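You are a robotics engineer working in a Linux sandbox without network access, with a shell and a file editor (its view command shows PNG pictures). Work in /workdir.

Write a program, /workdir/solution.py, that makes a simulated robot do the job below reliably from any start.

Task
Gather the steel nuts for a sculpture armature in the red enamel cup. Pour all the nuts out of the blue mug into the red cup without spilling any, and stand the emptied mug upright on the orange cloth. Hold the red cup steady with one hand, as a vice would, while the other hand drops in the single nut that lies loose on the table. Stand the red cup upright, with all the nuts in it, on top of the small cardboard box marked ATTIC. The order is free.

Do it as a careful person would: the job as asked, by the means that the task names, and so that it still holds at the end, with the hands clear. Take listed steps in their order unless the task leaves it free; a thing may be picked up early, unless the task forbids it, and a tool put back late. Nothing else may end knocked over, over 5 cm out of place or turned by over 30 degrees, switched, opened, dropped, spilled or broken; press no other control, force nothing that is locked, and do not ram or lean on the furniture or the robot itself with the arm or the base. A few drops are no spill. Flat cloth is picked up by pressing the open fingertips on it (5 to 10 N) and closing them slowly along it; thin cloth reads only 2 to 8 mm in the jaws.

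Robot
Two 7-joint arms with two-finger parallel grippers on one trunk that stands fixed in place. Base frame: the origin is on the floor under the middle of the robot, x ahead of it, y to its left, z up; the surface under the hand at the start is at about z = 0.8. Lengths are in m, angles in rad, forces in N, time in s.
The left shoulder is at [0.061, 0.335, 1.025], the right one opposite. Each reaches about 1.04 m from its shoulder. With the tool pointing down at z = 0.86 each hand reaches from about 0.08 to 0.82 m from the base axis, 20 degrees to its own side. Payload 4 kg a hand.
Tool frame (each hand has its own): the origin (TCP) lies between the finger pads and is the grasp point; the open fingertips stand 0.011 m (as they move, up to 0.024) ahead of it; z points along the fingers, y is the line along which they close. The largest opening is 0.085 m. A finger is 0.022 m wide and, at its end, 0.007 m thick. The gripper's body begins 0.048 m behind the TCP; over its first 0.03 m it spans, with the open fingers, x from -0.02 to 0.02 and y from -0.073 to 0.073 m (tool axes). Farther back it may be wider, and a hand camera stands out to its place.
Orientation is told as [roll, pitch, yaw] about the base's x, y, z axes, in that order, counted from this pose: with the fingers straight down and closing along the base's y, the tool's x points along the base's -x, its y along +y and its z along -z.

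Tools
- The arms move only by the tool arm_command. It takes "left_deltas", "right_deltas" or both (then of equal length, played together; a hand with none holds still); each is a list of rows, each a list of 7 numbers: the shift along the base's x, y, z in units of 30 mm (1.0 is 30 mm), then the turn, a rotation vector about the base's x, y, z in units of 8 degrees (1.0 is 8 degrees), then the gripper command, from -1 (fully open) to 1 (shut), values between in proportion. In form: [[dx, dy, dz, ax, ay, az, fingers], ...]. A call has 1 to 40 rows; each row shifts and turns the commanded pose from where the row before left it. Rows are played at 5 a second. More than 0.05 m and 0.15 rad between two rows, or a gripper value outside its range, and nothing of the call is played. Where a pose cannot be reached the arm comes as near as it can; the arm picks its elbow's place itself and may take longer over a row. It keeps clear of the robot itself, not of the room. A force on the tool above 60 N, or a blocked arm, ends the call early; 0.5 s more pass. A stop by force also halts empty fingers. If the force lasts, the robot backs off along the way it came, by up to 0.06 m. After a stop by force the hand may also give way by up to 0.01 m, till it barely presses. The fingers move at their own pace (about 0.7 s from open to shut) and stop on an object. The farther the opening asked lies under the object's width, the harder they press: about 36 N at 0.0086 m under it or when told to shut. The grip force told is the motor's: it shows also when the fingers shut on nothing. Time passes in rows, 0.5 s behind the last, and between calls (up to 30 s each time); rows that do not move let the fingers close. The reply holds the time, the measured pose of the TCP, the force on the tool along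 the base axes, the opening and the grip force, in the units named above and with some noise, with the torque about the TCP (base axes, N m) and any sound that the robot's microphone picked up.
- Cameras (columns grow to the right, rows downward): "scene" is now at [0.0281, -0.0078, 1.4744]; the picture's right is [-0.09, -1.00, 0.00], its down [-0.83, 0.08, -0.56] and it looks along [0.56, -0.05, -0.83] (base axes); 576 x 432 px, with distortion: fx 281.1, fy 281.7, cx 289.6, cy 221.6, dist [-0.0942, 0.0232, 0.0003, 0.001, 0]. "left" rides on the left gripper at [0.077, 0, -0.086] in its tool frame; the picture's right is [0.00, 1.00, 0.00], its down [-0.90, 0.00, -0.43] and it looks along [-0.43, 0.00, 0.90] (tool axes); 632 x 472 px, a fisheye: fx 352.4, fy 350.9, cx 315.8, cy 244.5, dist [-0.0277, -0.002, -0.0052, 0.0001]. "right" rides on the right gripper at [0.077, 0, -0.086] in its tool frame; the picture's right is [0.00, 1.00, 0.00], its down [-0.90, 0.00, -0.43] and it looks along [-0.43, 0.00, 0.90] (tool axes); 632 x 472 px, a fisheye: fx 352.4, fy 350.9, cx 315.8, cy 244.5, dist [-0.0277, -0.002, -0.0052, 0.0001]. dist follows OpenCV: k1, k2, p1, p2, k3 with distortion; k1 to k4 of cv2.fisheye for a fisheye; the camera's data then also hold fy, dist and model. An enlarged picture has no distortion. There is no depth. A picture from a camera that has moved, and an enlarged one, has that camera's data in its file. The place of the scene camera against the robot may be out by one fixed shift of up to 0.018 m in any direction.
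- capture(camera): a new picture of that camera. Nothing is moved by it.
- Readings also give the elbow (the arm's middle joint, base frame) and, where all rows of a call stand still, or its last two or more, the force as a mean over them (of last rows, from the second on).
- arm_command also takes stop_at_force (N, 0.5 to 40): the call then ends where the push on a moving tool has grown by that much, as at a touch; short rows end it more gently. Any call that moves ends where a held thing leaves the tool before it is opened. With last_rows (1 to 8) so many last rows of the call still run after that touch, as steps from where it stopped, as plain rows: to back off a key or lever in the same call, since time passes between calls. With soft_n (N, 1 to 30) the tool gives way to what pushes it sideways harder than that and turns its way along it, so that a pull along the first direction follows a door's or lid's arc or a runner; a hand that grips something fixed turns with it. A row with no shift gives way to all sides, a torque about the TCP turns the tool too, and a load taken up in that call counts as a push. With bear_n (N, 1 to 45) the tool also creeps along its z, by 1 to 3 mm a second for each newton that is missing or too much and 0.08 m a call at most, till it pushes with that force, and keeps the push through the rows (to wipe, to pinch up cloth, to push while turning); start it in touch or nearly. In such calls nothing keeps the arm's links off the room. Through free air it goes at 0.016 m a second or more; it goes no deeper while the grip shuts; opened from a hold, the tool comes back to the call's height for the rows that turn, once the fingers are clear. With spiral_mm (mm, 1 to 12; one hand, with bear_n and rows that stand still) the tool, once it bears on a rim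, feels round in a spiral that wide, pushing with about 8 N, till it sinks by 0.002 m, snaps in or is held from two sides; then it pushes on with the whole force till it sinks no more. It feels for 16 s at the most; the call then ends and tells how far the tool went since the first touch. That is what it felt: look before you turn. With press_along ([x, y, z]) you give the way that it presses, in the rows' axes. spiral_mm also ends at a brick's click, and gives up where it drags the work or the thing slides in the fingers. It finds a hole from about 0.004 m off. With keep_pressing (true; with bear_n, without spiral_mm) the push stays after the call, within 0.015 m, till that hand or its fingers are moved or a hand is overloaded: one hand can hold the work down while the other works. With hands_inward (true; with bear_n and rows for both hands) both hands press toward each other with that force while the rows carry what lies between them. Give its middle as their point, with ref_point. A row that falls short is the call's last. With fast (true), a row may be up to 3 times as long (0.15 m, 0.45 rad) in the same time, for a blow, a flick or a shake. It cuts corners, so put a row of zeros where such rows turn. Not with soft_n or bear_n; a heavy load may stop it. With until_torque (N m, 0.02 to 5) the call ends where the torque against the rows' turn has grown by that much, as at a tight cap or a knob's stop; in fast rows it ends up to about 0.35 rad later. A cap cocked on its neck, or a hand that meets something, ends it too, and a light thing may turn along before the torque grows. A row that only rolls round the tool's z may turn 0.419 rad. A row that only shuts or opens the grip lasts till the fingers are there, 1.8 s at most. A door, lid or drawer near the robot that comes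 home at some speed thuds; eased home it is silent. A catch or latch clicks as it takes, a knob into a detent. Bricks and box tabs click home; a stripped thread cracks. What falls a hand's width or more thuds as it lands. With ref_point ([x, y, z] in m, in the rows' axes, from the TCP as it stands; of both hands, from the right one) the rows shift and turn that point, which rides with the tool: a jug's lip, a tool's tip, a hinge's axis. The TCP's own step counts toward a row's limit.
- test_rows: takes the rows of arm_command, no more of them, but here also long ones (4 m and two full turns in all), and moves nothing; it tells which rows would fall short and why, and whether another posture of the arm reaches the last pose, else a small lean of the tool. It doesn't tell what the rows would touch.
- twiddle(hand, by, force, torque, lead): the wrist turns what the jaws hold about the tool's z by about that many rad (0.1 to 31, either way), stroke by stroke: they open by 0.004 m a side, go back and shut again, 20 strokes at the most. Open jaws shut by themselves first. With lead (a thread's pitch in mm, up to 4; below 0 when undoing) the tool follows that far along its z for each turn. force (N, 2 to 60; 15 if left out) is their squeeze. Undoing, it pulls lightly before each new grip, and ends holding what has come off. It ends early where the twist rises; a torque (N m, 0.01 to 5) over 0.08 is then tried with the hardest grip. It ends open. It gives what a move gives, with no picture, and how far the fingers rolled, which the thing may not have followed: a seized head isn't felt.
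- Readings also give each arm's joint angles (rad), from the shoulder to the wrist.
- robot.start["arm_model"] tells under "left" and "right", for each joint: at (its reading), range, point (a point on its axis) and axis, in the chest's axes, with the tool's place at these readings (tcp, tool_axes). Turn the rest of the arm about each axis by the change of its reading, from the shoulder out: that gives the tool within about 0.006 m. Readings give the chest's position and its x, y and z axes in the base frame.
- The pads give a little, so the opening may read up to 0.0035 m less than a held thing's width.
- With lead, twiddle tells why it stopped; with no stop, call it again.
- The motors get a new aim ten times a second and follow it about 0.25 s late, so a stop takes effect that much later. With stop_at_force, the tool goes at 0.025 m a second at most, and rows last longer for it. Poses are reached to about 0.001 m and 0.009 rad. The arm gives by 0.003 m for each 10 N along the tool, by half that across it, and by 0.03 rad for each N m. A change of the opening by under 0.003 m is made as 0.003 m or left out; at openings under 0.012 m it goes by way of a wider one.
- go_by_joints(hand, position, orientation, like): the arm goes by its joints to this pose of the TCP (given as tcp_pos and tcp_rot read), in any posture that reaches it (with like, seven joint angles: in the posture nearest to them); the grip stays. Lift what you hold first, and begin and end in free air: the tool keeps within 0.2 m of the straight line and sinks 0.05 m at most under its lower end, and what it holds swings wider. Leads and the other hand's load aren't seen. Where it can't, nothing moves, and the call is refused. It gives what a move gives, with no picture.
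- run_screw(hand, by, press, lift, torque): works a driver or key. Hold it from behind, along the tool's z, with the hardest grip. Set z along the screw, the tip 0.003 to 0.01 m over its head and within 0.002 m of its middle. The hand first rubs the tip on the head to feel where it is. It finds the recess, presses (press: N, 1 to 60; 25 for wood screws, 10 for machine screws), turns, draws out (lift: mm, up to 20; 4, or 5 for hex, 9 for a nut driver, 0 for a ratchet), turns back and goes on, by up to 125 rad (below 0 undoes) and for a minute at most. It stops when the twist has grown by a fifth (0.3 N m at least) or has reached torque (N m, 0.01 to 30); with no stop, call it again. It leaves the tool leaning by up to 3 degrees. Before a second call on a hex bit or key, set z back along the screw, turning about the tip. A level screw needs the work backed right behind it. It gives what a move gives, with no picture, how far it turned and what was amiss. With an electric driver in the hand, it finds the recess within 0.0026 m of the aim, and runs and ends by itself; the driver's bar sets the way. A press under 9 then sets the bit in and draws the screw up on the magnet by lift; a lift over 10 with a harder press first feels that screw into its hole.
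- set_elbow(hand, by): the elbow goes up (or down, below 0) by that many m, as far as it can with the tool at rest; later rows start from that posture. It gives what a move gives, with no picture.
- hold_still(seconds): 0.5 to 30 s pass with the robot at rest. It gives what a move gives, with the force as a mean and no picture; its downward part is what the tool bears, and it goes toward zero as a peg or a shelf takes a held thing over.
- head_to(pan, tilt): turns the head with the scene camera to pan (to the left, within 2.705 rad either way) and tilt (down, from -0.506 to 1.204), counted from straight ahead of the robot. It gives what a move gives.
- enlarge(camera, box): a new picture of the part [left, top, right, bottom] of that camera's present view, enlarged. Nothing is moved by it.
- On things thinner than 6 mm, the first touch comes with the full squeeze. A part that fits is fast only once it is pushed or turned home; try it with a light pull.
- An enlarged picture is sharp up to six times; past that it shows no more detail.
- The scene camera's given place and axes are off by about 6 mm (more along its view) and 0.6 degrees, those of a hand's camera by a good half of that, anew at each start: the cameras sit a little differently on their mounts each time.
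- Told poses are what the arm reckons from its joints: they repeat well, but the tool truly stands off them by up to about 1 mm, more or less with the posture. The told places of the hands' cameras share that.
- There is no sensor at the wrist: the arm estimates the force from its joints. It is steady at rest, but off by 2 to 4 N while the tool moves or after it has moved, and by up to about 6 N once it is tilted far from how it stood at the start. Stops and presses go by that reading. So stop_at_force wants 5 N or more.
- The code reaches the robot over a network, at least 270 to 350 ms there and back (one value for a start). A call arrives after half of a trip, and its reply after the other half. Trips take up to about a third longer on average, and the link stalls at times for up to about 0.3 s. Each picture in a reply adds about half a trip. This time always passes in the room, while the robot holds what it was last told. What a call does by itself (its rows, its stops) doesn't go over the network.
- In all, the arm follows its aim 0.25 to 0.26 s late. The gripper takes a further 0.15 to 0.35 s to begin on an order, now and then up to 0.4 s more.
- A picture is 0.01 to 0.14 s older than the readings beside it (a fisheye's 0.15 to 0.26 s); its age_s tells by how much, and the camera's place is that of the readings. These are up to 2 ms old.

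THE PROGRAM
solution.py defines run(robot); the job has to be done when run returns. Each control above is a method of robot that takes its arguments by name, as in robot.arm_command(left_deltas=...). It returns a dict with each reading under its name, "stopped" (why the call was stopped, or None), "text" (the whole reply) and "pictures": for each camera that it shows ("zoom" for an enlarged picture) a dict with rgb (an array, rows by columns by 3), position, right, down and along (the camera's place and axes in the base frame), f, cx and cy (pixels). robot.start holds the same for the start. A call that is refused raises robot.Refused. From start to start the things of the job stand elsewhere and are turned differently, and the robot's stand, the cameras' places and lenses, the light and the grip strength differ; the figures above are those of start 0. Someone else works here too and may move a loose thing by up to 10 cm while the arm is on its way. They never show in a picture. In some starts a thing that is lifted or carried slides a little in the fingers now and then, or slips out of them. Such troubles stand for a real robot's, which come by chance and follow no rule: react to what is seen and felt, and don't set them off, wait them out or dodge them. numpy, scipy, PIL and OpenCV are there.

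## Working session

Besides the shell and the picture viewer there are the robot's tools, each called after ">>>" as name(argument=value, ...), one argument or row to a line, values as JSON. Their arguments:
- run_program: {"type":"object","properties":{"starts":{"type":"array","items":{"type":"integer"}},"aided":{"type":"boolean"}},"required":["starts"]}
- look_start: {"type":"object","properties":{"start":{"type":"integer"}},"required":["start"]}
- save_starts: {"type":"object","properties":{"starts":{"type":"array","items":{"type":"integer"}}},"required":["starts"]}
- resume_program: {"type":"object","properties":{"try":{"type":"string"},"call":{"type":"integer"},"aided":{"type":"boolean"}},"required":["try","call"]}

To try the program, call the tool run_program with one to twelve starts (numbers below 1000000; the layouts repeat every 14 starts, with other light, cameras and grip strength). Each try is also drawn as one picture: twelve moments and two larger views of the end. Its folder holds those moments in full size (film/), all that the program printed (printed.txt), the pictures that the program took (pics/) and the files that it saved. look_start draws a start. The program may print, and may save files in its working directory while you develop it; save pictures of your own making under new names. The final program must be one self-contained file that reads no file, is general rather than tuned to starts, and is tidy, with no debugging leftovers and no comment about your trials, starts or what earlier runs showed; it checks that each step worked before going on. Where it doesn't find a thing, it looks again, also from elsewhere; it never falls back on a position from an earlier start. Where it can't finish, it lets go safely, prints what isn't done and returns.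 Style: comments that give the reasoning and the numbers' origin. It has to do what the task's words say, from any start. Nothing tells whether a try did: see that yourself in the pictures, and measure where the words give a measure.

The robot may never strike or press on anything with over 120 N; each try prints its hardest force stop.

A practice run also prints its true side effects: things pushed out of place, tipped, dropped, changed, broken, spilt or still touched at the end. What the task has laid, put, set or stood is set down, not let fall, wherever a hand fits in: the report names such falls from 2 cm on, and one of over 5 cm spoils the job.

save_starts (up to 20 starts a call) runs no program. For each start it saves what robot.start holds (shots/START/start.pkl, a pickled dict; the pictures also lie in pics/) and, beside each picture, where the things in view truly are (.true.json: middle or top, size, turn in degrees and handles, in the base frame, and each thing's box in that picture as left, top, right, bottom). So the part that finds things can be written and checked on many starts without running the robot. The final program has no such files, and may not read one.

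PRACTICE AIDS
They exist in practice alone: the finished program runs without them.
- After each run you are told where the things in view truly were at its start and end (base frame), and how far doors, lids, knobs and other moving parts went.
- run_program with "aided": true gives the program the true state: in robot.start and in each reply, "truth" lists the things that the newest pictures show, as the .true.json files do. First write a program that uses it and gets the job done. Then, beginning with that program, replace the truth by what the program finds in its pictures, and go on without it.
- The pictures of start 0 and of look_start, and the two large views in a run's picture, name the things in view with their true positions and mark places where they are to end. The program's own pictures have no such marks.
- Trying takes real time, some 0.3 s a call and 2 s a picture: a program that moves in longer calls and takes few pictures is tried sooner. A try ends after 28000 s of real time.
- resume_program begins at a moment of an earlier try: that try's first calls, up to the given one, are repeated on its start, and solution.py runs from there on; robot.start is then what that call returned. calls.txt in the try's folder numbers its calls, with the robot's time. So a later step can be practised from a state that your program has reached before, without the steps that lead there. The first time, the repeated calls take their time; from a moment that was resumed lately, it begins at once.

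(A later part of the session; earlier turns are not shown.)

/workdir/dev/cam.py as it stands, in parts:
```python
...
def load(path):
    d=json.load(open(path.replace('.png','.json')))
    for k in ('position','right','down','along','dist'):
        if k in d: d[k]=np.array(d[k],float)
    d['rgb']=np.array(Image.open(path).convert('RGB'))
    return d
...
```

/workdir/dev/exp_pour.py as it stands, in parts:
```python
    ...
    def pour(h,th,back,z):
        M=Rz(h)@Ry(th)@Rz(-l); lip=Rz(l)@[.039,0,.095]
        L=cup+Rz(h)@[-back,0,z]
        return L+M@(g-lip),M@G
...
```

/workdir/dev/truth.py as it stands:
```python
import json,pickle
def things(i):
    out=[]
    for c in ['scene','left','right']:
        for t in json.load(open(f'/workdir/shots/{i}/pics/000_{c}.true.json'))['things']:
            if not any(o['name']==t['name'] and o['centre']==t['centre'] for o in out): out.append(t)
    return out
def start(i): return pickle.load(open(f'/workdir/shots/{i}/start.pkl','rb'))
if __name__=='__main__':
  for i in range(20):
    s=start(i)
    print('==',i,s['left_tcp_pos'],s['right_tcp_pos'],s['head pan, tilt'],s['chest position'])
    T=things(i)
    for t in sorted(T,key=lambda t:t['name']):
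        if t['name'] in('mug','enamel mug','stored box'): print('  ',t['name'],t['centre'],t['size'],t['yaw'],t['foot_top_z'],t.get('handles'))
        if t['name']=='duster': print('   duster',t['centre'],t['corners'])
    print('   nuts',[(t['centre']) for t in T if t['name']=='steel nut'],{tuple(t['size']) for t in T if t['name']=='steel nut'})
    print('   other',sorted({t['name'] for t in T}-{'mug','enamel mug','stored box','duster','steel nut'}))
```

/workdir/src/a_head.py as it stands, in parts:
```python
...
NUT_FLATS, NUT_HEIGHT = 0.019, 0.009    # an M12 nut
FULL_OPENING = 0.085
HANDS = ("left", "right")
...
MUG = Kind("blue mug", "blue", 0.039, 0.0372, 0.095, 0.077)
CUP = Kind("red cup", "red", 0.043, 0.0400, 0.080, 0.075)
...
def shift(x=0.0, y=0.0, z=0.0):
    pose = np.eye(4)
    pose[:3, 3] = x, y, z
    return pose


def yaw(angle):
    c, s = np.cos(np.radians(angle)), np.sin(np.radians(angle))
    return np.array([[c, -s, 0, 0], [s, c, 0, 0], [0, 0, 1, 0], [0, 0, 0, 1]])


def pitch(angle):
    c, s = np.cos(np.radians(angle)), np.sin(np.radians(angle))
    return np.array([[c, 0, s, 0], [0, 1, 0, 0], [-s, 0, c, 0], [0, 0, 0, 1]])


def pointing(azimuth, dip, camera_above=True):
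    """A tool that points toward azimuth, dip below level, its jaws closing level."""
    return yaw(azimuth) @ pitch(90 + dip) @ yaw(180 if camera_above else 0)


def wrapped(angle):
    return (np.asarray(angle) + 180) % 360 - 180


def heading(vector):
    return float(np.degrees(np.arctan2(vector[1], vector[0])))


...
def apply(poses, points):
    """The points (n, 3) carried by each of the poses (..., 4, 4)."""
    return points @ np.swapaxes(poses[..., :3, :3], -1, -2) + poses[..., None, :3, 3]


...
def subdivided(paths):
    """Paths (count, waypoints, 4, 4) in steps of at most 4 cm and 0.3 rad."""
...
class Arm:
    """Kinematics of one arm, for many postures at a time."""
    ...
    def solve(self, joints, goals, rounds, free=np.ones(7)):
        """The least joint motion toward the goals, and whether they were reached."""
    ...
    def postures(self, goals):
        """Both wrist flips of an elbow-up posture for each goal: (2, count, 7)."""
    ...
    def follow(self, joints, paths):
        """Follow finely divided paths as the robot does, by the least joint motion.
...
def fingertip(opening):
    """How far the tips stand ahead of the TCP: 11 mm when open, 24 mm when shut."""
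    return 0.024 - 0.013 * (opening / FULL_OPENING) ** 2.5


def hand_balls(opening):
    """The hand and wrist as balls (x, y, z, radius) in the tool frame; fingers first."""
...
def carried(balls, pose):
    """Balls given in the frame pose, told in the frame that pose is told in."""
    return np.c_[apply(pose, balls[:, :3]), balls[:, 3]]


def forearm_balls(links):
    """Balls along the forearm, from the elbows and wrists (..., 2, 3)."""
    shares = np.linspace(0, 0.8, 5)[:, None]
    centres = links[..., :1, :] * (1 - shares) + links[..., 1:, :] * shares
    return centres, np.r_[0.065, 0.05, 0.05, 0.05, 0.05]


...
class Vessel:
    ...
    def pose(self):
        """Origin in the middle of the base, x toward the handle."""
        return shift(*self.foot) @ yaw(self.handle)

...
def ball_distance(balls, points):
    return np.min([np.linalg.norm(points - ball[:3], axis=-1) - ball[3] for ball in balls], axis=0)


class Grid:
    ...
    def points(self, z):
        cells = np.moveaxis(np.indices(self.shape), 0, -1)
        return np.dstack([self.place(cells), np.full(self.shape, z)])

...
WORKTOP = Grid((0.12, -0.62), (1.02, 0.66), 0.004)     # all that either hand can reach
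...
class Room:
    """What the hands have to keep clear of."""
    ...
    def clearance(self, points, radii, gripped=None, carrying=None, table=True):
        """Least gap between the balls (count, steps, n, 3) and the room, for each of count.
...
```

```bash
cd /workdir; cat > src/c_plan.py <<'E'
# ---------------------------------------------------------------- choosing grips and paths

AZIMUTHS = np.arange(0, 360, 15)
HOVER = 1.06            # go_by_joints may sink 5 cm; from here that still clears everything
STANDOFF = 0.09         # a grip is approached along the fingers from this far
LOW, HIGH = 0.845, 0.925    # a carried vessel's base: over flat things, over the boxes
RIM_OPENING = 0.04      # jaws round the cup's 6 mm rim: 17 mm to spare on either side
NUT_OPENING = 0.04

# The pour: (tilt, the lip's distance short of the cup's axis, its height over the rim).
# Steel on glaze slides from about 20 degrees, so 130 leaves nothing behind. The nuts
# leave at about 0.4 m/s and fly 25 mm before they are under the rim; a lip 15 mm short
# of the axis leaves 2 cm to the cup's wall on both sides of their flight.
POUR = [(20, 0.060, 0.070), (40, 0.040, 0.058), (60, 0.026, 0.044), (80, 0.018, 0.027),
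        (95, 0.016, 0.018), (112, 0.015, 0.017), (130, 0.013, 0.017)]


@dataclass
class Plan:
    score: float
    path: np.ndarray    # tool poses
    start: np.ndarray   # joint angles at the first pose
    end: np.ndarray     # and at the last


def raised(pose, height):
    return shift(z=height) @ pose


def at_height(pose, z):
    return raised(pose, z - pose[2, 3])


def backed(pose, distance):
    return pose @ shift(z=-distance)


def rank(room, arm, paths, opening, joints=None, load=None, bonus=0.0, **ignored):
    """The workable ones of the paths as plans, best first.

    Without joints the arm may take up any posture at the first pose. load is the
    balls of what is carried; they are judged between lift-off and setting down.
    Clearance counts up to 3 cm and ease up to 0.5 rad; more of either is no better.
    """
    paths = np.array(paths)
    bonus = np.broadcast_to(bonus, len(paths))
    fine, balls = subdivided(paths), hand_balls(opening)
    gaps = room.clearance(apply(fine, balls[:, :3]), balls[:, 3], **ignored)
    kept = np.flatnonzero(gaps > 0.006)
    if load is not None and len(kept):
        aloft = apply(subdivided(paths[kept, 1:-1]), load[:, :3])
        gaps[kept] = np.minimum(gaps[kept], room.clearance(aloft, load[:, 3], **ignored))
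        kept = np.flatnonzero(gaps > 0.006)
    if not len(kept):
        return []
    if joints is None:
        starts, kept = arm.postures(paths[kept, 0]).reshape(-1, 7), np.tile(kept, 2)
    else:
        starts = np.tile(joints, (len(kept), 1))
    ends, ease, links = arm.follow(starts, fine[kept])
    gaps = np.minimum(gaps[kept], room.clearance(*forearm_balls(links)))
    scores = (np.minimum(gaps / 0.03, 1) + np.minimum(ease / 0.5, 1) + bonus[kept]
              - 0.04 * np.abs(ends - starts).sum(axis=1))
    return [Plan(scores[n], paths[kept[n]], starts[n], ends[n])
            for n in np.argsort(-scores) if gaps[n] > 0.006 and ease[n] > 0.05]


def with_sequel(plans, sequel, tries=10):
    """The plan that is best together with the best of what sequel(plan) offers after it."""
    best, best_score = None, -np.inf
    for plan in plans[:tries]:
        after = sequel(plan)
        if after and plan.score + after[0].score > best_score:
            best, best_score = plan, plan.score + after[0].score
    return best


def approach(grip):
    near = backed(grip, STANDOFF)
    return [at_height(near, max(HOVER, near[2, 3] + 0.02)), near, grip]


def load_of(vessel, tool):
    return carried(vessel.balls(), np.linalg.inv(tool) @ vessel.pose)


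def mug_grips(room, arm):
    """Jaws across the mug's body, from the side, the camera above so that it sees inside.

    The palm is 48 mm behind the TCP. Gripping 24 mm under the rim, with the TCP
    3 mm short of the axis, keeps it 5 mm off the rim at these dips.
    """
    axis = shift(*room.vessels[MUG].foot) @ shift(z=MUG.height - 0.024)
    paths = [approach(backed(axis @ pointing(azimuth, dip), 0.003))
             for azimuth, dip in product(AZIMUTHS, (25, 35))]
    return rank(room, arm, paths, FULL_OPENING, gripped=MUG)


def pours(room, arm, joints, tool, mug):
    """Paths from the mug, upright in the hand at tool, to the end of the pour."""
    cup_rim = shift(*room.vessels[CUP].foot) @ shift(z=CUP.height)
    paths, bonus = [], []
    for aside, direction, base in product((-85, -65, -45, 45, 65, 85), AZIMUTHS, (LOW, HIGH)):
        lip_azimuth = heading(tool[:3, 2]) + aside
        if abs(wrapped(lip_azimuth - mug.handle)) < 40 or abs(wrapped(direction - lip_azimuth)) > 110:
            continue
        lip = shift(*mug.foot) @ yaw(lip_azimuth) @ shift(x=MUG.radius, z=MUG.height)
        grip = np.linalg.inv(lip) @ tool
        beside = (0, 0.08, base + MUG.height - cup_rim[2, 3])
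        tilting = [cup_rim @ yaw(direction) @ shift(x=-short, z=over) @ pitch(tilt) @ grip
                   for tilt, short, over in [beside] + POUR]
        paths.append([tool, raised(tool, base - mug.foot[2])] + tilting + tilting[-1:])
        # What slips out of the fingers just above the table stays upright.
        bonus.append(0.4 * (base == LOW))
    return rank(room, arm, paths, 2 * MUG.radius, joints, load_of(mug, tool), bonus, carrying=MUG)


def carries(room, arm, joints, tool, vessel, goal, opening):
    """Paths that stand the vessel, upright in the hand at tool, on the point goal.

    It stays low for as much of the way as is free, and may turn as it goes.
    """
    foot = shift(*vessel.foot)
    grip = np.linalg.inv(foot) @ tool
    start, goal = vessel.foot[:2], np.asarray(goal)
    paths, bonus = [], []
    for turn, low_share, bow in product(np.arange(-135, 136, 15), (0, 0.3, 0.6, 1), (0, -0.08, 0.08)):
        if low_share == 1 and goal[2] > LOW:
            continue
        across = np.array([start[1] - goal[1], goal[0] - start[0]])
        across *= bow / max(np.linalg.norm(across), 0.05)

        def passing(share, z):
            place = start + share * (goal[:2] - start) + across * np.sin(np.pi * share)
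            return shift(*place, z) @ yaw(share * turn) @ grip

        first = max(LOW, vessel.foot[2]) if low_share else HIGH
        last = LOW if low_share == 1 else HIGH
        paths.append([tool, passing(0, first), passing(low_share / 2, first), passing(low_share, first),
                      passing(low_share, last), passing((1 + low_share) / 2, last), passing(1, last),
                      passing(1, goal[2])])
        bonus.append(0.4 * low_share - abs(bow))
    return rank(room, arm, paths, opening, joints, load_of(vessel, tool), bonus, carrying=vessel.kind)


def rim_grips(room, arm, dips):
    """One finger inside the cup and one outside, the camera below and out of the way.

    The hand leans along the rim, so the pads lie flat on the wall. The TCP is
    4 mm under the rim: the tips reach 2 cm down and the knuckles stay above it.
    """
    cup = room.vessels[CUP]
    paths = [approach(shift(*cup.foot) @ yaw(azimuth) @ shift(y=side * 0.040, z=CUP.height - 0.004)
                      @ pointing(0, dip, camera_above=False))
             for azimuth, side, dip in product(AZIMUTHS, (1, -1), dips)]
    return rank(room, arm, paths, RIM_OPENING, gripped=CUP)


def nut_grips(room, arm, nut, flats):
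    """Jaws across two of the nut's flats, the tips 2 mm over the surface.

    A hand that leans reaches farther, but holds the nut with a corner of its pads.
    """
    paths, bonus = [], []
    for azimuth, lean in product(flats + 90 + np.arange(0, 360, 60), (0, 15, -15, 28, -28)):
        corner = 0.011 * abs(np.sin(np.radians(lean)))
        tips = shift(*nut) @ shift(z=0.002 + corner) @ pointing(azimuth, 90 - lean)
        paths.append(approach(backed(tips, fingertip(NUT_FLATS) - corner / 2)))
        bonus.append(-abs(lean) / 50)
    return rank(room, arm, paths, NUT_OPENING, bonus=bonus, table=False)


E
cat > dev/simroom.py <<'E'
import sys,time; sys.path[:0]=['dev','src']
exec(open('src/a_head.py').read()); exec(open('src/c_plan.py').read())
import truth
def make(i,rng=None):
    T=truth.things(i); g=lambda n:[t for t in T if t['name']==n]
    room=Room()
    for kind,n,o in((MUG,'mug',.019),(CUP,'enamel mug',.016)):
        t=g(n)[0]; y=np.radians(t['yaw']); room.vessels[kind]=Vessel(kind,np.r_[np.array(t['centre'][:2])-o*np.array([np.cos(y),np.sin(y)]),.8],t['yaw'])
    b=g('stored box')[0]; room.boxes['ATTIC']=shift(*b['centre'][:2],.9)@yaw(b['yaw'])
    m=g('moisture meter')[0]['centre']; e=g('stuffed envelope')[0]['centre']; k=g('cash box key')
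    cloth=np.array(g('duster')[0]['centre'])
    P=WORKTOP.points(0)
    def rect(c,size,a):
        l=np.abs((P-[*c[:2],0])@yaw(a)[:3,:2])-np.array(size)/2; return np.linalg.norm(np.maximum(l,0),axis=-1)
    room.boxes['CELLAR']=shift(cloth[0]-.0,cloth[1]+.5,.9)@yaw(90)
    room.clutter=[(.838,np.minimum(rect(m,(.15,.05),-70),rect(e,(.23,.12),90))),(.92,rect([cloth[0]-.037,cloth[1]-.252],(.26,.18),90))]
    nut=np.array([t for t in g('steel nut') if t['centre'][2]<.806][0]['centre']); nut[2]=.8
    return room,cloth,nut,[t for t in g('steel nut') if t['centre'][2]<.806][0]['yaw']
def arms(i):
    s=truth.start(i); return {h:Arm(s['arm_model'][h],np.array(s['chest position'])) for h in HANDS}
def desc(T): return f'az {heading(T[:3,2]):.0f} dip {np.degrees(np.arcsin(-T[2,2])):.0f}'
E
cat > dev/t5.py <<'E'
exec(open('dev/simroom.py').read())
np.set_printoptions(precision=2,suppress=True)
for i in range(14):
    room,cloth,nut,fl=make(i); A=arms(i); arm=A['right']; mug=room.vessels[MUG]
    t=time.time(); G=mug_grips(room,arm); t1=time.time()
    g=with_sequel(G,lambda p:pours(room,arm,p.end,p.path[-1],mug)); t2=time.time()
    if g is None: print(i,'NO',len(G)); continue
    P=pours(room,arm,g.end,g.path[-1],mug); p=P[0]
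    M=p.path[-1]@np.linalg.inv(g.path[-1])@mug.pose
    print(i,len(G),f'grip {g.score:.2f}',desc(g.path[-1]),g.end,f'| pour {len(P)} {p.score:.2f} head {heading(M[:3,2]):.0f}',desc(p.path[-1]),'low' if p.path[1][2,3]<.95 else 'high',p.end,f'{t1-t:.1f} {t2-t1:.1f}')
    q=arm.follow(p.end[None],subdivided(p.path[None,:1:-1]))[0][0]
    M=p.path[2]@np.linalg.inv(g.path[-1])@mug.pose; held=Vessel(MUG,M[:3,3],heading(M[:3,0]))
    t=time.time(); C=carries(room,arm,q,p.path[2],held,cloth,.078)
    print('     carry',len(C),*([f'{C[0].score:.2f}',desc(C[0].path[-1]),C[0].path[:,2,3],C[0].end] if C else []),f'{time.time()-t:.1f}')
E
python3 dev/t5.py
```

```text
0 NO 11
1 18 grip 1.75 az 105 dip 25 [-0.03  0.91 -0.26  1.85 -1.17  1.04  2.65] | pour 1 0.25 head 15 az 140 dip 1 high [ 0.34  1.38 -0.4   0.78 -0.99  1.73 -0.26] 0.1 3.0
     carry 0 0.7
2 NO 16
3 16 grip 1.92 az 90 dip 25 [-0.33  0.87 -0.27  2.03  1.92 -1.   -0.35] | pour 2 0.41 head -60 az 65 dip 1 high [-0.38  1.41 -1.05  2.18  0.7  -0.81 -1.53] 0.0 1.6
     carry 0 0.3
4 NO 18
5 17 grip 1.46 az 105 dip 25 [-0.26  0.91 -0.24  1.81 -0.95  1.18  2.64] | pour 1 0.25 head 30 az 155 dip 1 high [ 0.38  1.31 -0.21  0.91 -0.96  1.99 -0.09] 0.0 2.3
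     carry 0 0.6
6 12 grip 1.56 az 105 dip 25 [-0.17  0.87 -0.26  1.99  2.05 -1.06 -0.39] | pour 2 0.56 head 165 az 40 dip 1 low [ 1.29  1.01  0.29  2.39 -0.41 -1.66  2.05] 0.0 2.0
     carry 28 1.03 az -5 dip 25 [0.92 1.   1.   1.   1.   1.   1.   0.87] [ 0.8   0.83  0.1   2.08 -0.91 -0.92  0.15] 0.3
7 16 grip 1.93 az 105 dip 25 [-0.16  0.9  -0.25  1.87  2.09 -1.1  -0.48] | pour 2 0.77 head -60 az 65 dip 1 low [-0.46  1.68 -1.37  2.01  0.42 -0.45 -1.07] 0.1 1.6
     carry 21 1.60 az -25 dip 25 [0.92 1.   1.   1.   1.   1.   1.   0.87] [ 0.94  0.95  0.28  1.66 -1.63 -0.83  0.61] 0.3
8 14 grip 1.93 az 105 dip 25 [-0.16  0.9  -0.25  1.87  2.08 -1.1  -0.48] | pour 2 0.72 head -135 az 100 dip 1 low [-0.59  1.58 -1.23  2.21  2.15 -0.26  2.03] 0.0 1.6
     carry 6 0.71 az 25 dip 25 [0.92 0.92 0.92 0.92 0.92 0.92 0.92 0.87] [ 0.17  0.84 -0.18  2.09  0.09 -0.9   0.13] 0.3
9 17 grip 1.85 az 90 dip 25 [-0.21  0.87 -0.28  2.02  1.8  -0.96 -0.34] | pour 2 0.59 head 180 az 55 dip 1 low [ 1.31  1.    0.17  2.39 -0.24 -1.75  2.17] 0.0 1.8
     carry 38 1.64 az 10 dip 25 [0.92 1.   1.   1.   1.   1.   1.   0.87] [ 0.58  0.83  0.12  2.08 -0.33 -0.88 -0.01] 0.3
10 NO 16
11 18 grip 1.93 az 105 dip 25 [-0.17  0.88 -0.26  1.97  2.05 -1.06 -0.41] | pour 1 0.24 head 165 az 40 dip 1 high [ 1.13  1.01  0.2   2.43 -0.32 -1.77  2.13] 0.1 2.3
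     carry 49 1.88 az 10 dip 25 [1.   1.   1.   1.   0.92 0.92 0.92 0.87] [ 0.51  0.86  0.11  1.93 -0.3  -0.77  0.03] 0.4
12 16 grip 1.24 az 105 dip 25 [-0.28  0.88 -0.25  1.95  2.16 -1.12 -0.42] | pour 1 0.27 head -165 az 70 dip 1 high [ 0.01  1.1  -0.44  2.45  0.9  -1.44  2.9 ] 0.0 1.9
     carry 36 1.63 az -5 dip 25 [1.   1.   1.   1.   0.92 0.92 0.92 0.87] [ 0.65  0.81  0.04  2.18 -0.76 -1.    0.09] 0.4
13 NO 18
```

```bash
cd /workdir; cat > dev/t6.py <<'E'
exec(open('dev/simroom.py').read())
np.set_printoptions(precision=0,suppress=True,linewidth=200)
room=Room(); room.vessels[CUP]=Vessel(CUP,np.array([.5,0,.8]),90.)
rim=shift(.5,0,.88)
for dip in (25,35):
  for aside in (0,30,45,65,85):
    tool=backed(shift(z=.071)@pointing(0,dip),.003); lip=yaw(-aside)@shift(x=.039,z=.095); grip=np.linalg.inv(lip)@tool
    mug=Vessel(MUG,np.zeros(3),60.); load=load_of(mug,tool); b=hand_balls(.078)
    out=[]
    for tilt,short,over in POUR:
        T=rim@shift(x=-short,z=over)@pitch(tilt)@grip
        g=[room.clearance(apply(T,b[k:k+1,:3])[None,None],b[k:k+1,3])[0] for k in range(len(b))]
        out.append(f'{min(g)*1000:3.0f}#{np.argmin(g):<2d}/{room.clearance(apply(T,load[:,:3])[None,None],load[:,3])[0]*1000:3.0f}')
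    print(dip,aside,' '.join(out),desc(T))
E
python3 dev/t6.py
```

```text
25 0  42#18/ 40  73#0 / 38  64#0 / 30  54#0 / 22  50#0 / 18  52#0 / 18  52#0 / 18 az 180 dip 25
25 30  63#0 / 40  52#0 / 38  43#0 / 30  33#0 / 22  29#0 / 18  33#0 / 18  36#0 / 18 az 151 dip 19
25 45  54#0 / 42  42#0 / 39  33#0 / 31  23#0 / 24  20#0 / 19  24#0 / 19  29#4 / 19 az 139 dip 13
25 65  45#0 / 40  33#0 / 38  23#0 / 30  14#0 / 23  11#0 / 18  12#4 / 18  12#4 / 18 az 125 dip 1
25 85  42#0 / 40  29#0 / 38  14#4 / 30  -2#4 / 23  -9#4 / 18  -7#4 / 18  -5#4 / 18 az 113 dip -12
35 0  82#0 / 40  73#0 / 38  64#0 / 30  54#0 / 22  50#0 / 18  52#0 / 18  47#12/ 18 az 180 dip 15
35 30  63#0 / 40  52#0 / 38  43#0 / 30  33#0 / 22  29#0 / 18  33#0 / 18  35#4 / 18 az 155 dip 10
35 45  54#0 / 42  42#0 / 39  33#0 / 31  23#0 / 24  20#0 / 19  25#0 / 19  23#4 / 19 az 144 dip 4
35 65  45#0 / 40  33#0 / 38  23#0 / 30  14#0 / 23   8#4 / 18   6#4 / 18   5#4 / 18 az 132 dip -6
35 85  41#0 / 40  29#0 / 38  16#4 / 30  -3#4 / 23 -12#4 / 18 -12#4 / 18 -18#18/ 18 az 121 dip -18
```

```bash
cd /workdir; python3 - <<'E'
s=open('src/c_plan.py').read()
a=s.index('def pours('); b=s.index('def carries(')
s=s[:a]+'''def pours(room, arm, joints, tool, mug):
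    """Paths from the mug, upright in the hand at tool, to the end of the pour.

    The nuts go over the rim at a lip some way aside of where the hand points. As
    the mug tips, it is also swung round the cup's axis, so that the wrist can
    stay on its own side.
    """
    cup_rim = shift(*room.vessels[CUP].foot) @ shift(z=CUP.height)
    azimuth = heading(tool[:3, 2])
    paths, bonus = [], []
    for aside, base in product((-60, -45, -30, 30, 45, 60), (LOW, HIGH)):
        if abs(wrapped(azimuth + aside - mug.handle)) < 40:
            continue
        lip = shift(*mug.foot) @ yaw(azimuth + aside) @ shift(x=MUG.radius, z=MUG.height)
        beside = (0, 0.08, base + MUG.height - cup_rim[2, 3])
        tilting = [shift(x=-short, z=over) @ pitch(tilt) @ np.linalg.inv(lip) @ tool
                   for tilt, short, over in [beside] + POUR]
        tilting = [yaw(azimuth - heading(pose[:3, 2])) @ pose for pose in tilting]
        for first, swing in product(range(-60, 61, 15), (-30, 0, 30)):
            turns = np.linspace(first, first + swing, len(tilting))
            poses = [cup_rim @ yaw(turn) @ pose for turn, pose in zip(turns, tilting)]
            paths.append([tool, raised(tool, base - mug.foot[2])] + poses + poses[-1:])
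            # What slips out of the fingers just above the table stays upright.
            bonus.append(0.4 * (base == LOW))
    return rank(room, arm, paths, 2 * MUG.radius, joints, load_of(mug, tool), bonus, carrying=MUG)


'''+s[b:]
open('src/c_plan.py','w').write(s)
E
python3 dev/t5.py
```

```text
0 11 grip 1.83 az 105 dip 25 [-0.17  0.87 -0.26  2.02  2.03 -1.04 -0.37] | pour 58 1.60 head -101 az 120 dip 13 low [-0.24  1.25 -1.09  1.79  2.61 -0.71  1.53] 0.1 5.6
     carry 30 1.60 az 15 dip 25 [0.92 0.92 0.92 0.92 0.92 0.92 0.92 0.87] [ 0.37  0.82 -0.16  2.24 -0.29 -1.07  0.16] 0.4
1 18 grip 1.93 az 105 dip 25 [-0.03  0.91 -0.26  1.85  1.97 -1.04 -0.5 ] | pour 61 1.75 head -101 az 120 dip 13 low [ 0.02  1.28 -0.95  1.31  2.58 -0.95  1.42] 0.1 5.9
     carry 52 2.22 az 15 dip 25 [0.92 0.92 0.92 0.92 0.92 0.92 0.92 0.87] [ 0.26  0.85 -0.01  1.99 -0.01 -0.83  0.02] 0.5
2 16 grip 1.89 az 105 dip 35 [-0.22  0.77 -0.26  1.95 -0.91  1.01  2.57] | pour 14 1.53 head -15 az 120 dip -3 low [ 0.21  1.05 -0.16  2.03 -1.33  1.51  0.63] 0.1 4.9
     carry 17 0.94 az 45 dip 35 [0.92 0.92 0.92 0.92 0.92 0.92 0.92 0.87] [-0.13  0.72 -0.18  2.06 -2.13  0.64  2.85] 0.4
3 16 grip 1.92 az 90 dip 25 [-0.33  0.87 -0.27  2.03  1.92 -1.   -0.35] | pour 19 1.62 head -53 az 75 dip 4 low [ 0.01  0.97 -0.31  2.06  1.14 -1.21 -2.43] 0.0 3.4
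     carry 19 1.53 az 15 dip 25 [0.92 1.   1.   1.   1.   1.   1.   0.87] [ 0.31  0.81  0.01  2.15 -0.04 -0.96 -0.  ] 0.3
4 18 grip 1.59 az 105 dip 25 [-0.05  0.84 -0.29  2.19  1.8  -0.94 -0.19] | pour 21 1.34 head -23 az 105 dip 4 low [ 0.36  0.96 -0.23  2.01  1.38 -1.27 -2.56] 0.0 2.7
     carry 14 1.54 az 15 dip 25 [0.92 1.   1.   1.   1.   1.   1.   0.87] [ 0.66  0.84  0.16  2.02 -0.28 -0.83 -0.04] 0.4
5 17 grip 1.93 az 105 dip 35 [-0.21  0.8  -0.25  1.84  2.26 -1.05 -0.63] | pour 53 1.57 head -30 az 105 dip -3 low [ 0.16  1.07 -0.23  1.95  1.58 -1.42 -2.55] 0.0 4.3
     carry 30 1.64 az 30 dip 35 [0.92 0.92 0.92 0.92 0.92 0.92 0.92 0.87] [ 0.1   0.72 -0.05  2.02  0.55 -0.59 -0.21] 0.5
6 12 grip 1.92 az 105 dip 35 [-0.11  0.75 -0.27  2.    2.11 -0.93 -0.55] | pour 35 1.57 head -45 az 90 dip -3 low [ 0.15  1.08 -0.31  2.01  1.28 -1.35 -2.41] 0.0 4.2
     carry 31 1.37 az 30 dip 35 [0.92 0.92 0.92 0.92 0.92 0.92 0.92 0.87] [ 0.28  0.68 -0.01  2.15  0.31 -0.66 -0.11] 0.4
7 16 grip 1.93 az 105 dip 25 [-0.16  0.9  -0.25  1.87  2.09 -1.1  -0.48] | pour 19 1.59 head -53 az 75 dip 4 low [ 0.06  0.98 -0.24  1.88  1.19 -1.19 -2.6 ] 0.0 2.8
     carry 16 1.63 az 15 dip 25 [0.92 1.   1.   1.   1.   1.   1.   0.87] [ 0.49  0.82  0.08  2.1  -0.16 -0.91 -0.03] 0.3
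8 14 grip 1.93 az 105 dip 25 [-0.16  0.9  -0.25  1.87  2.08 -1.1  -0.48] | pour 66 1.71 head -101 az 120 dip 13 low [-0.38  1.21 -1.06  1.91  2.6  -0.75  1.6 ] 0.1 4.8
     carry 29 1.92 az 15 dip 25 [0.92 0.92 0.92 0.92 0.92 0.92 0.92 0.87] [ 0.37  0.83 -0.09  2.09 -0.22 -0.93  0.12] 0.3
9 17 grip 1.94 az 105 dip 35 [-0.1   0.82 -0.25  1.79  2.2  -1.01 -0.69] | pour 39 1.56 head -30 az 105 dip -3 low [ 0.32  1.09 -0.32  1.93  1.39 -1.32 -2.51] 0.0 4.6
     carry 33 1.67 az 30 dip 35 [0.92 0.92 0.92 0.92 0.92 0.92 0.92 0.87] [ 0.26  0.73  0.01  1.99  0.42 -0.56 -0.21] 0.5
10 16 grip 1.75 az 120 dip 25 [-0.09  0.87 -0.25  2.    2.22 -1.13 -0.38] | pour 44 1.76 head -101 az 120 dip 13 low [-0.19  1.26 -1.1   1.8   2.58 -0.65  1.55] 0.0 3.7
     carry 14 1.67 az 15 dip 25 [0.92 0.92 0.92 0.92 0.92 0.92 0.92 0.87] [ 0.37  0.83 -0.08  2.09 -0.22 -0.93  0.12] 0.3
11 18 grip 1.93 az 105 dip 25 [-0.17  0.88 -0.26  1.97  2.05 -1.06 -0.41] | pour 49 1.68 head -38 az 90 dip 4 low [ 0.14  0.95 -0.23  2.02  1.34 -1.27 -2.54] 0.0 3.9
     carry 19 1.56 az 15 dip 25 [0.92 1.   1.   1.   1.   1.   1.   0.87] [ 0.49  0.86  0.16  1.94 -0.09 -0.78 -0.1 ] 0.3
12 16 grip 1.93 az 105 dip 35 [-0.23  0.76 -0.26  1.98  2.22 -1.   -0.55] | pour 33 1.29 head -45 az 90 dip -3 low [-0.    1.07 -0.28  2.17  1.42 -1.39 -2.3 ] 0.0 3.7
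     carry 38 1.48 az 45 dip 35 [0.92 0.92 0.92 0.92 0.92 0.92 0.92 0.87] [-0.12  0.72 -0.17  2.06  1.01 -0.64 -0.3 ] 0.4
13 18 grip 1.93 az 105 dip 25 [-0.06  0.91 -0.26  1.85  2.   -1.06 -0.49] | pour 14 1.68 head -38 az 90 dip 4 low [ 0.23  0.96 -0.28  2.03  1.22 -1.23 -2.49] 0.0 3.1
     carry 26 1.56 az 15 dip 25 [0.92 1.   1.   1.   1.   1.   1.   0.87] [ 0.5   0.86  0.18  1.94 -0.08 -0.78 -0.12] 0.4
```

```bash
cd /workdir; cat >> src/c_plan.py <<'E'
def drops(room, arm, joints, tool, hold):
    """Paths from the lifted nut into the cup that the other hand holds at the pose hold.

    The hands lean apart like a V, and the nut goes into the half of the mouth that
    the holding hand leaves free, 25 mm deep: there the knuckles are about to meet
    the rim. The second pose is where to wait until the cup is held.
    """
    free_side = shift(*room.vessels[CUP].foot) @ yaw(heading(hold[:3, 2]))
    holder, balls = carried(hand_balls(0.006), hold), hand_balls(NUT_FLATS + 0.012)
    paths, bonus = [], []
    for swing, lean, spin in product((-40, 0, 40), (15, 28), range(0, 360, 30)):
        tips = free_side @ shift(x=0.006, z=CUP.height - 0.025) @ pointing(180 + swing, 90 - lean) @ yaw(spin)
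        inside = backed(tips, fingertip(NUT_FLATS))
        over = backed(inside, 0.07)
        wait = shift(*(free_side @ yaw(swing))[:3, 0] * 0.10) @ over
        gap = (ball_distance(holder, apply(np.array([wait, over, inside]), balls[:, :3])) - balls[:, 3]).min()
        if gap > 0.008:
            paths.append([tool, wait, over, inside])
            bonus.append(min(gap / 0.025, 1))
    return rank(room, arm, paths, NUT_FLATS, joints, bonus=bonus, gripped=CUP) if paths else []


E
cat > dev/t7.py <<'E'
exec(open('dev/simroom.py').read())
np.set_printoptions(precision=2,suppress=True)
for i in range(14):
    room,cloth,nut,fl=make(i); A=arms(i); L,R=A['left'],A['right']; cup=room.vessels[CUP]
    room.vessels[MUG]=Vessel(MUG,cloth,0.)
    t=time.time(); N=nut_grips(room,R,nut,fl); n=N[0]
    up=at_height(n.path[-1],.95); q=R.solve(n.end[None],up[None],10)[0][0]
    H=rim_grips(room,L,(45,))
    h=with_sequel(H,lambda p:drops(room,R,q,up,p.path[-1]),tries=20)
    print(i,'nut',len(N),f'{n.score:.2f}',desc(n.path[-1]),n.end,'holds',len(H),end=' ')
    if h is None: print('NO')
    else:
        D=drops(room,R,q,up,h.path[-1]); print(f'{h.score:.2f}',desc(h.path[-1]),'drop',len(D),f'{D[0].score:.2f}',desc(D[0].path[-1]),f'{time.time()-t:.1f}')
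    t=time.time(); goal=room.boxes['ATTIC'][:3,3]
    H=rim_grips(room,L,(60,50)); f=lambda p:carries(room,L,p.end,p.path[-1],cup,goal,.006)
    h=with_sequel(H,f)
    if h is None: print('   carry NO',len(H))
    else:
        C=f(h); print('   carry',len(H),f'{h.score:.2f}',desc(h.path[-1]),h.end,len(C),f'{C[0].score:.2f}',desc(C[0].path[-1]),C[0].end,C[0].path[2:5,2,3],f'{time.time()-t:.1f}')
E
python3 dev/t7.py
```

```text
0 nut 28 1.94 az -88 dip 90 [ 0.46  0.7  -0.17  1.62  0.15  0.83 -2.23] holds 22 1.68 az -120 dip 45 drop 1 2.01 az 100 dip 62 1.6
   carry 94 1.89 az -135 dip 60 [ 0.09  0.48 -0.24  2.06 -0.45  0.92 -0.77] 41 1.78 az -60 dip 60 [ 0.26  0.71  0.12  1.18 -0.58  0.97 -2.02] [0.92 0.92 1.  ] 4.6
1 nut 14 1.41 az 9 dip 75 [ 0.5   0.99 -0.17  1.02  0.31  0.92  2.56] holds 42 1.51 az -105 dip 45 drop 2 2.32 az 115 dip 62 1.4
   carry 114 1.93 az 45 dip 50 [ 0.82  0.6  -0.1   1.95  0.97  0.97  0.73] 24 1.82 az 0 dip 50 [ 0.22  0.94 -0.44  0.89  0.85  0.82  2.34] [0.92 0.92 1.  ] 5.7
2 nut 38 1.83 az -50 dip 90 [ 0.64  0.49 -0.16  2.08  0.13  0.58 -1.77] holds 18 1.68 az -135 dip 45 drop 2 1.38 az 85 dip 62 1.5
   carry 70 1.85 az -150 dip 60 [ 0.27  0.47 -0.24  2.08 -0.42  0.94 -0.71] 43 1.74 az -75 dip 60 [ 0.28  0.77  0.12  1.06 -0.61  1.13 -1.83] [0.92 0.92 1.  ] 7.4
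3 nut 9 1.55 az 100 dip 75 [ 0.27  0.86 -0.2   1.33 -0.13  0.91  1.43] holds 40 1.81 az -105 dip 45 drop 4 2.35 az 115 dip 62 1.1
   carry 84 1.94 az -105 dip 50 [-0.01  0.71 -0.25  1.73  2.44 -0.92  2.14] 37 1.78 az -75 dip 50 [ 0.04  0.74 -0.08  1.24  2.42 -1.02  1.56] [1. 1. 1.] 3.0
4 nut 18 1.59 az -73 dip 90 [ 0.45  0.85 -0.18  1.31  0.16  1.   -1.94] holds 28 1.29 az -120 dip 45 drop 2 2.14 az 100 dip 62 1.2
   carry 89 1.92 az 60 dip 60 [ 0.85  0.5  -0.13  2.    0.65  1.    0.67] 49 1.80 az 30 dip 60 [ 0.45  0.5  -0.19  1.58  0.71  0.96  1.62] [0.92 0.92 1.  ] 3.2
5 nut 22 1.74 az 86 dip 90 [ 0.55  0.87 -0.18  1.27  0.16  1.02  0.74] holds 32 1.52 az -120 dip 45 drop 4 2.36 az 100 dip 62 1.4
   carry 96 1.94 az -120 dip 50 [ 0.01  0.67 -0.24  1.81 -0.62  1.01 -0.84] 36 1.87 az -45 dip 50 [ 0.15  0.89  0.19  0.94 -0.77  0.9  -2.06] [0.92 0.92 1.  ] 5.2
6 nut 27 1.65 az 72 dip 75 [ 0.46  0.77 -0.19  1.51 -0.05  0.66 -2.43] holds 34 1.77 az -105 dip 45 drop 2 2.29 az 115 dip 62 1.2
   carry 94 1.94 az -120 dip 60 [-0.03  0.55 -0.23  1.92 -0.47  0.93 -0.9 ] 46 1.73 az -60 dip 60 [ 0.16  0.68  0.05  1.24 -0.55  0.96 -1.96] [1. 1. 1.] 4.0
7 nut 33 1.93 az 167 dip 90 [ 0.73  0.53 -0.16  1.99  0.13  0.63  1.95] holds 40 1.59 az -75 dip 45 drop 2 2.38 az 65 dip 62 1.2
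   carry 82 1.95 az -90 dip 60 [ 0.07  0.67 -0.24  1.68 -0.54  0.75 -1.44] 32 1.80 az -60 dip 60 [ 0.11  0.76 -0.01  1.09 -0.48  1.02 -2.01] [0.92 0.92 1.  ] 3.0
8 nut 11 1.34 az -20 dip 62 [ 0.82  1.   -0.14  1.09 -2.43 -1.01  1.53] holds 28 1.54 az -105 dip 45 drop 1 1.39 az 35 dip 62 1.2
   carry 85 1.94 az -135 dip 60 [ 0.33  0.61 -0.23  1.79 -0.47  0.95 -1.  ] 45 1.96 az -45 dip 60 [ 0.21  0.76  0.26  1.11 -0.64  0.97 -2.13] [0.92 0.92 1.  ] 5.1
9 nut 29 1.64 az -5 dip 75 [ 0.58  0.84 -0.14  1.35  0.4   0.8  -1.01] holds 22 1.68 az -120 dip 45 drop 4 2.04 az 100 dip 62 1.2
   carry 80 1.79 az -135 dip 60 [-0.15  0.47 -0.23  2.09 -0.35  0.98 -0.61] 49 1.73 az -60 dip 60 [ 0.19  0.8   0.1   1.01 -0.56  1.06 -2.02] [0.92 0.92 1.  ] 5.3
10 nut 28 1.94 az 161 dip 90 [ 0.36  0.76 -0.17  1.49  0.15  0.9   2.23] holds 30 1.22 az -120 dip 45 drop 1 2.10 az 100 dip 62 1.2
   carry 102 1.94 az -135 dip 60 [ 0.15  0.56 -0.23  1.89 -0.43  0.97 -0.85] 48 1.88 az -60 dip 60 [ 0.16  0.73  0.14  1.15 -0.62  1.04 -1.91] [0.92 0.92 1.  ] 4.1
11 nut 10 1.07 az 27 dip 75 [ 0.63  0.84 -0.15  1.35  0.26  0.72 -0.43] holds 34 1.80 az -105 dip 45 drop 4 2.28 az 115 dip 62 1.2
   carry 86 1.93 az -105 dip 50 [-0.11  0.59 -0.27  2.    2.38 -0.84  2.32] 55 1.86 az -60 dip 50 [ 0.04  0.74  0.    1.22  2.38 -0.91  1.41] [0.92 0.92 1.  ] 4.7
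12 nut 31 1.70 az -178 dip 90 [ 0.45  0.88 -0.18  1.24  0.16  1.04  2.52] holds 38 1.74 az -90 dip 45 drop 1 2.15 az 90 dip 62 1.7
   carry 99 1.94 az -120 dip 50 [ 0.12  0.73 -0.23  1.68 -0.63  1.02 -0.94] 31 1.87 az -60 dip 50 [ 0.12  0.82  0.07  1.08 -0.77  0.96 -1.81] [0.92 0.92 1.  ] 4.6
13 nut 10 1.65 az 78 dip 75 [ 0.5   0.88 -0.19  1.28 -0.04  0.8  -2.37] holds 32 1.87 az -105 dip 45 drop 2 2.39 az 115 dip 62 1.1
   carry 84 1.94 az -120 dip 60 [-0.08  0.54 -0.23  1.94 -0.46  0.94 -0.86] 27 1.77 az -75 dip 60 [-0.1   0.57 -0.03  1.45 -0.57  1.09 -1.51] [1. 1. 1.] 3.4
```

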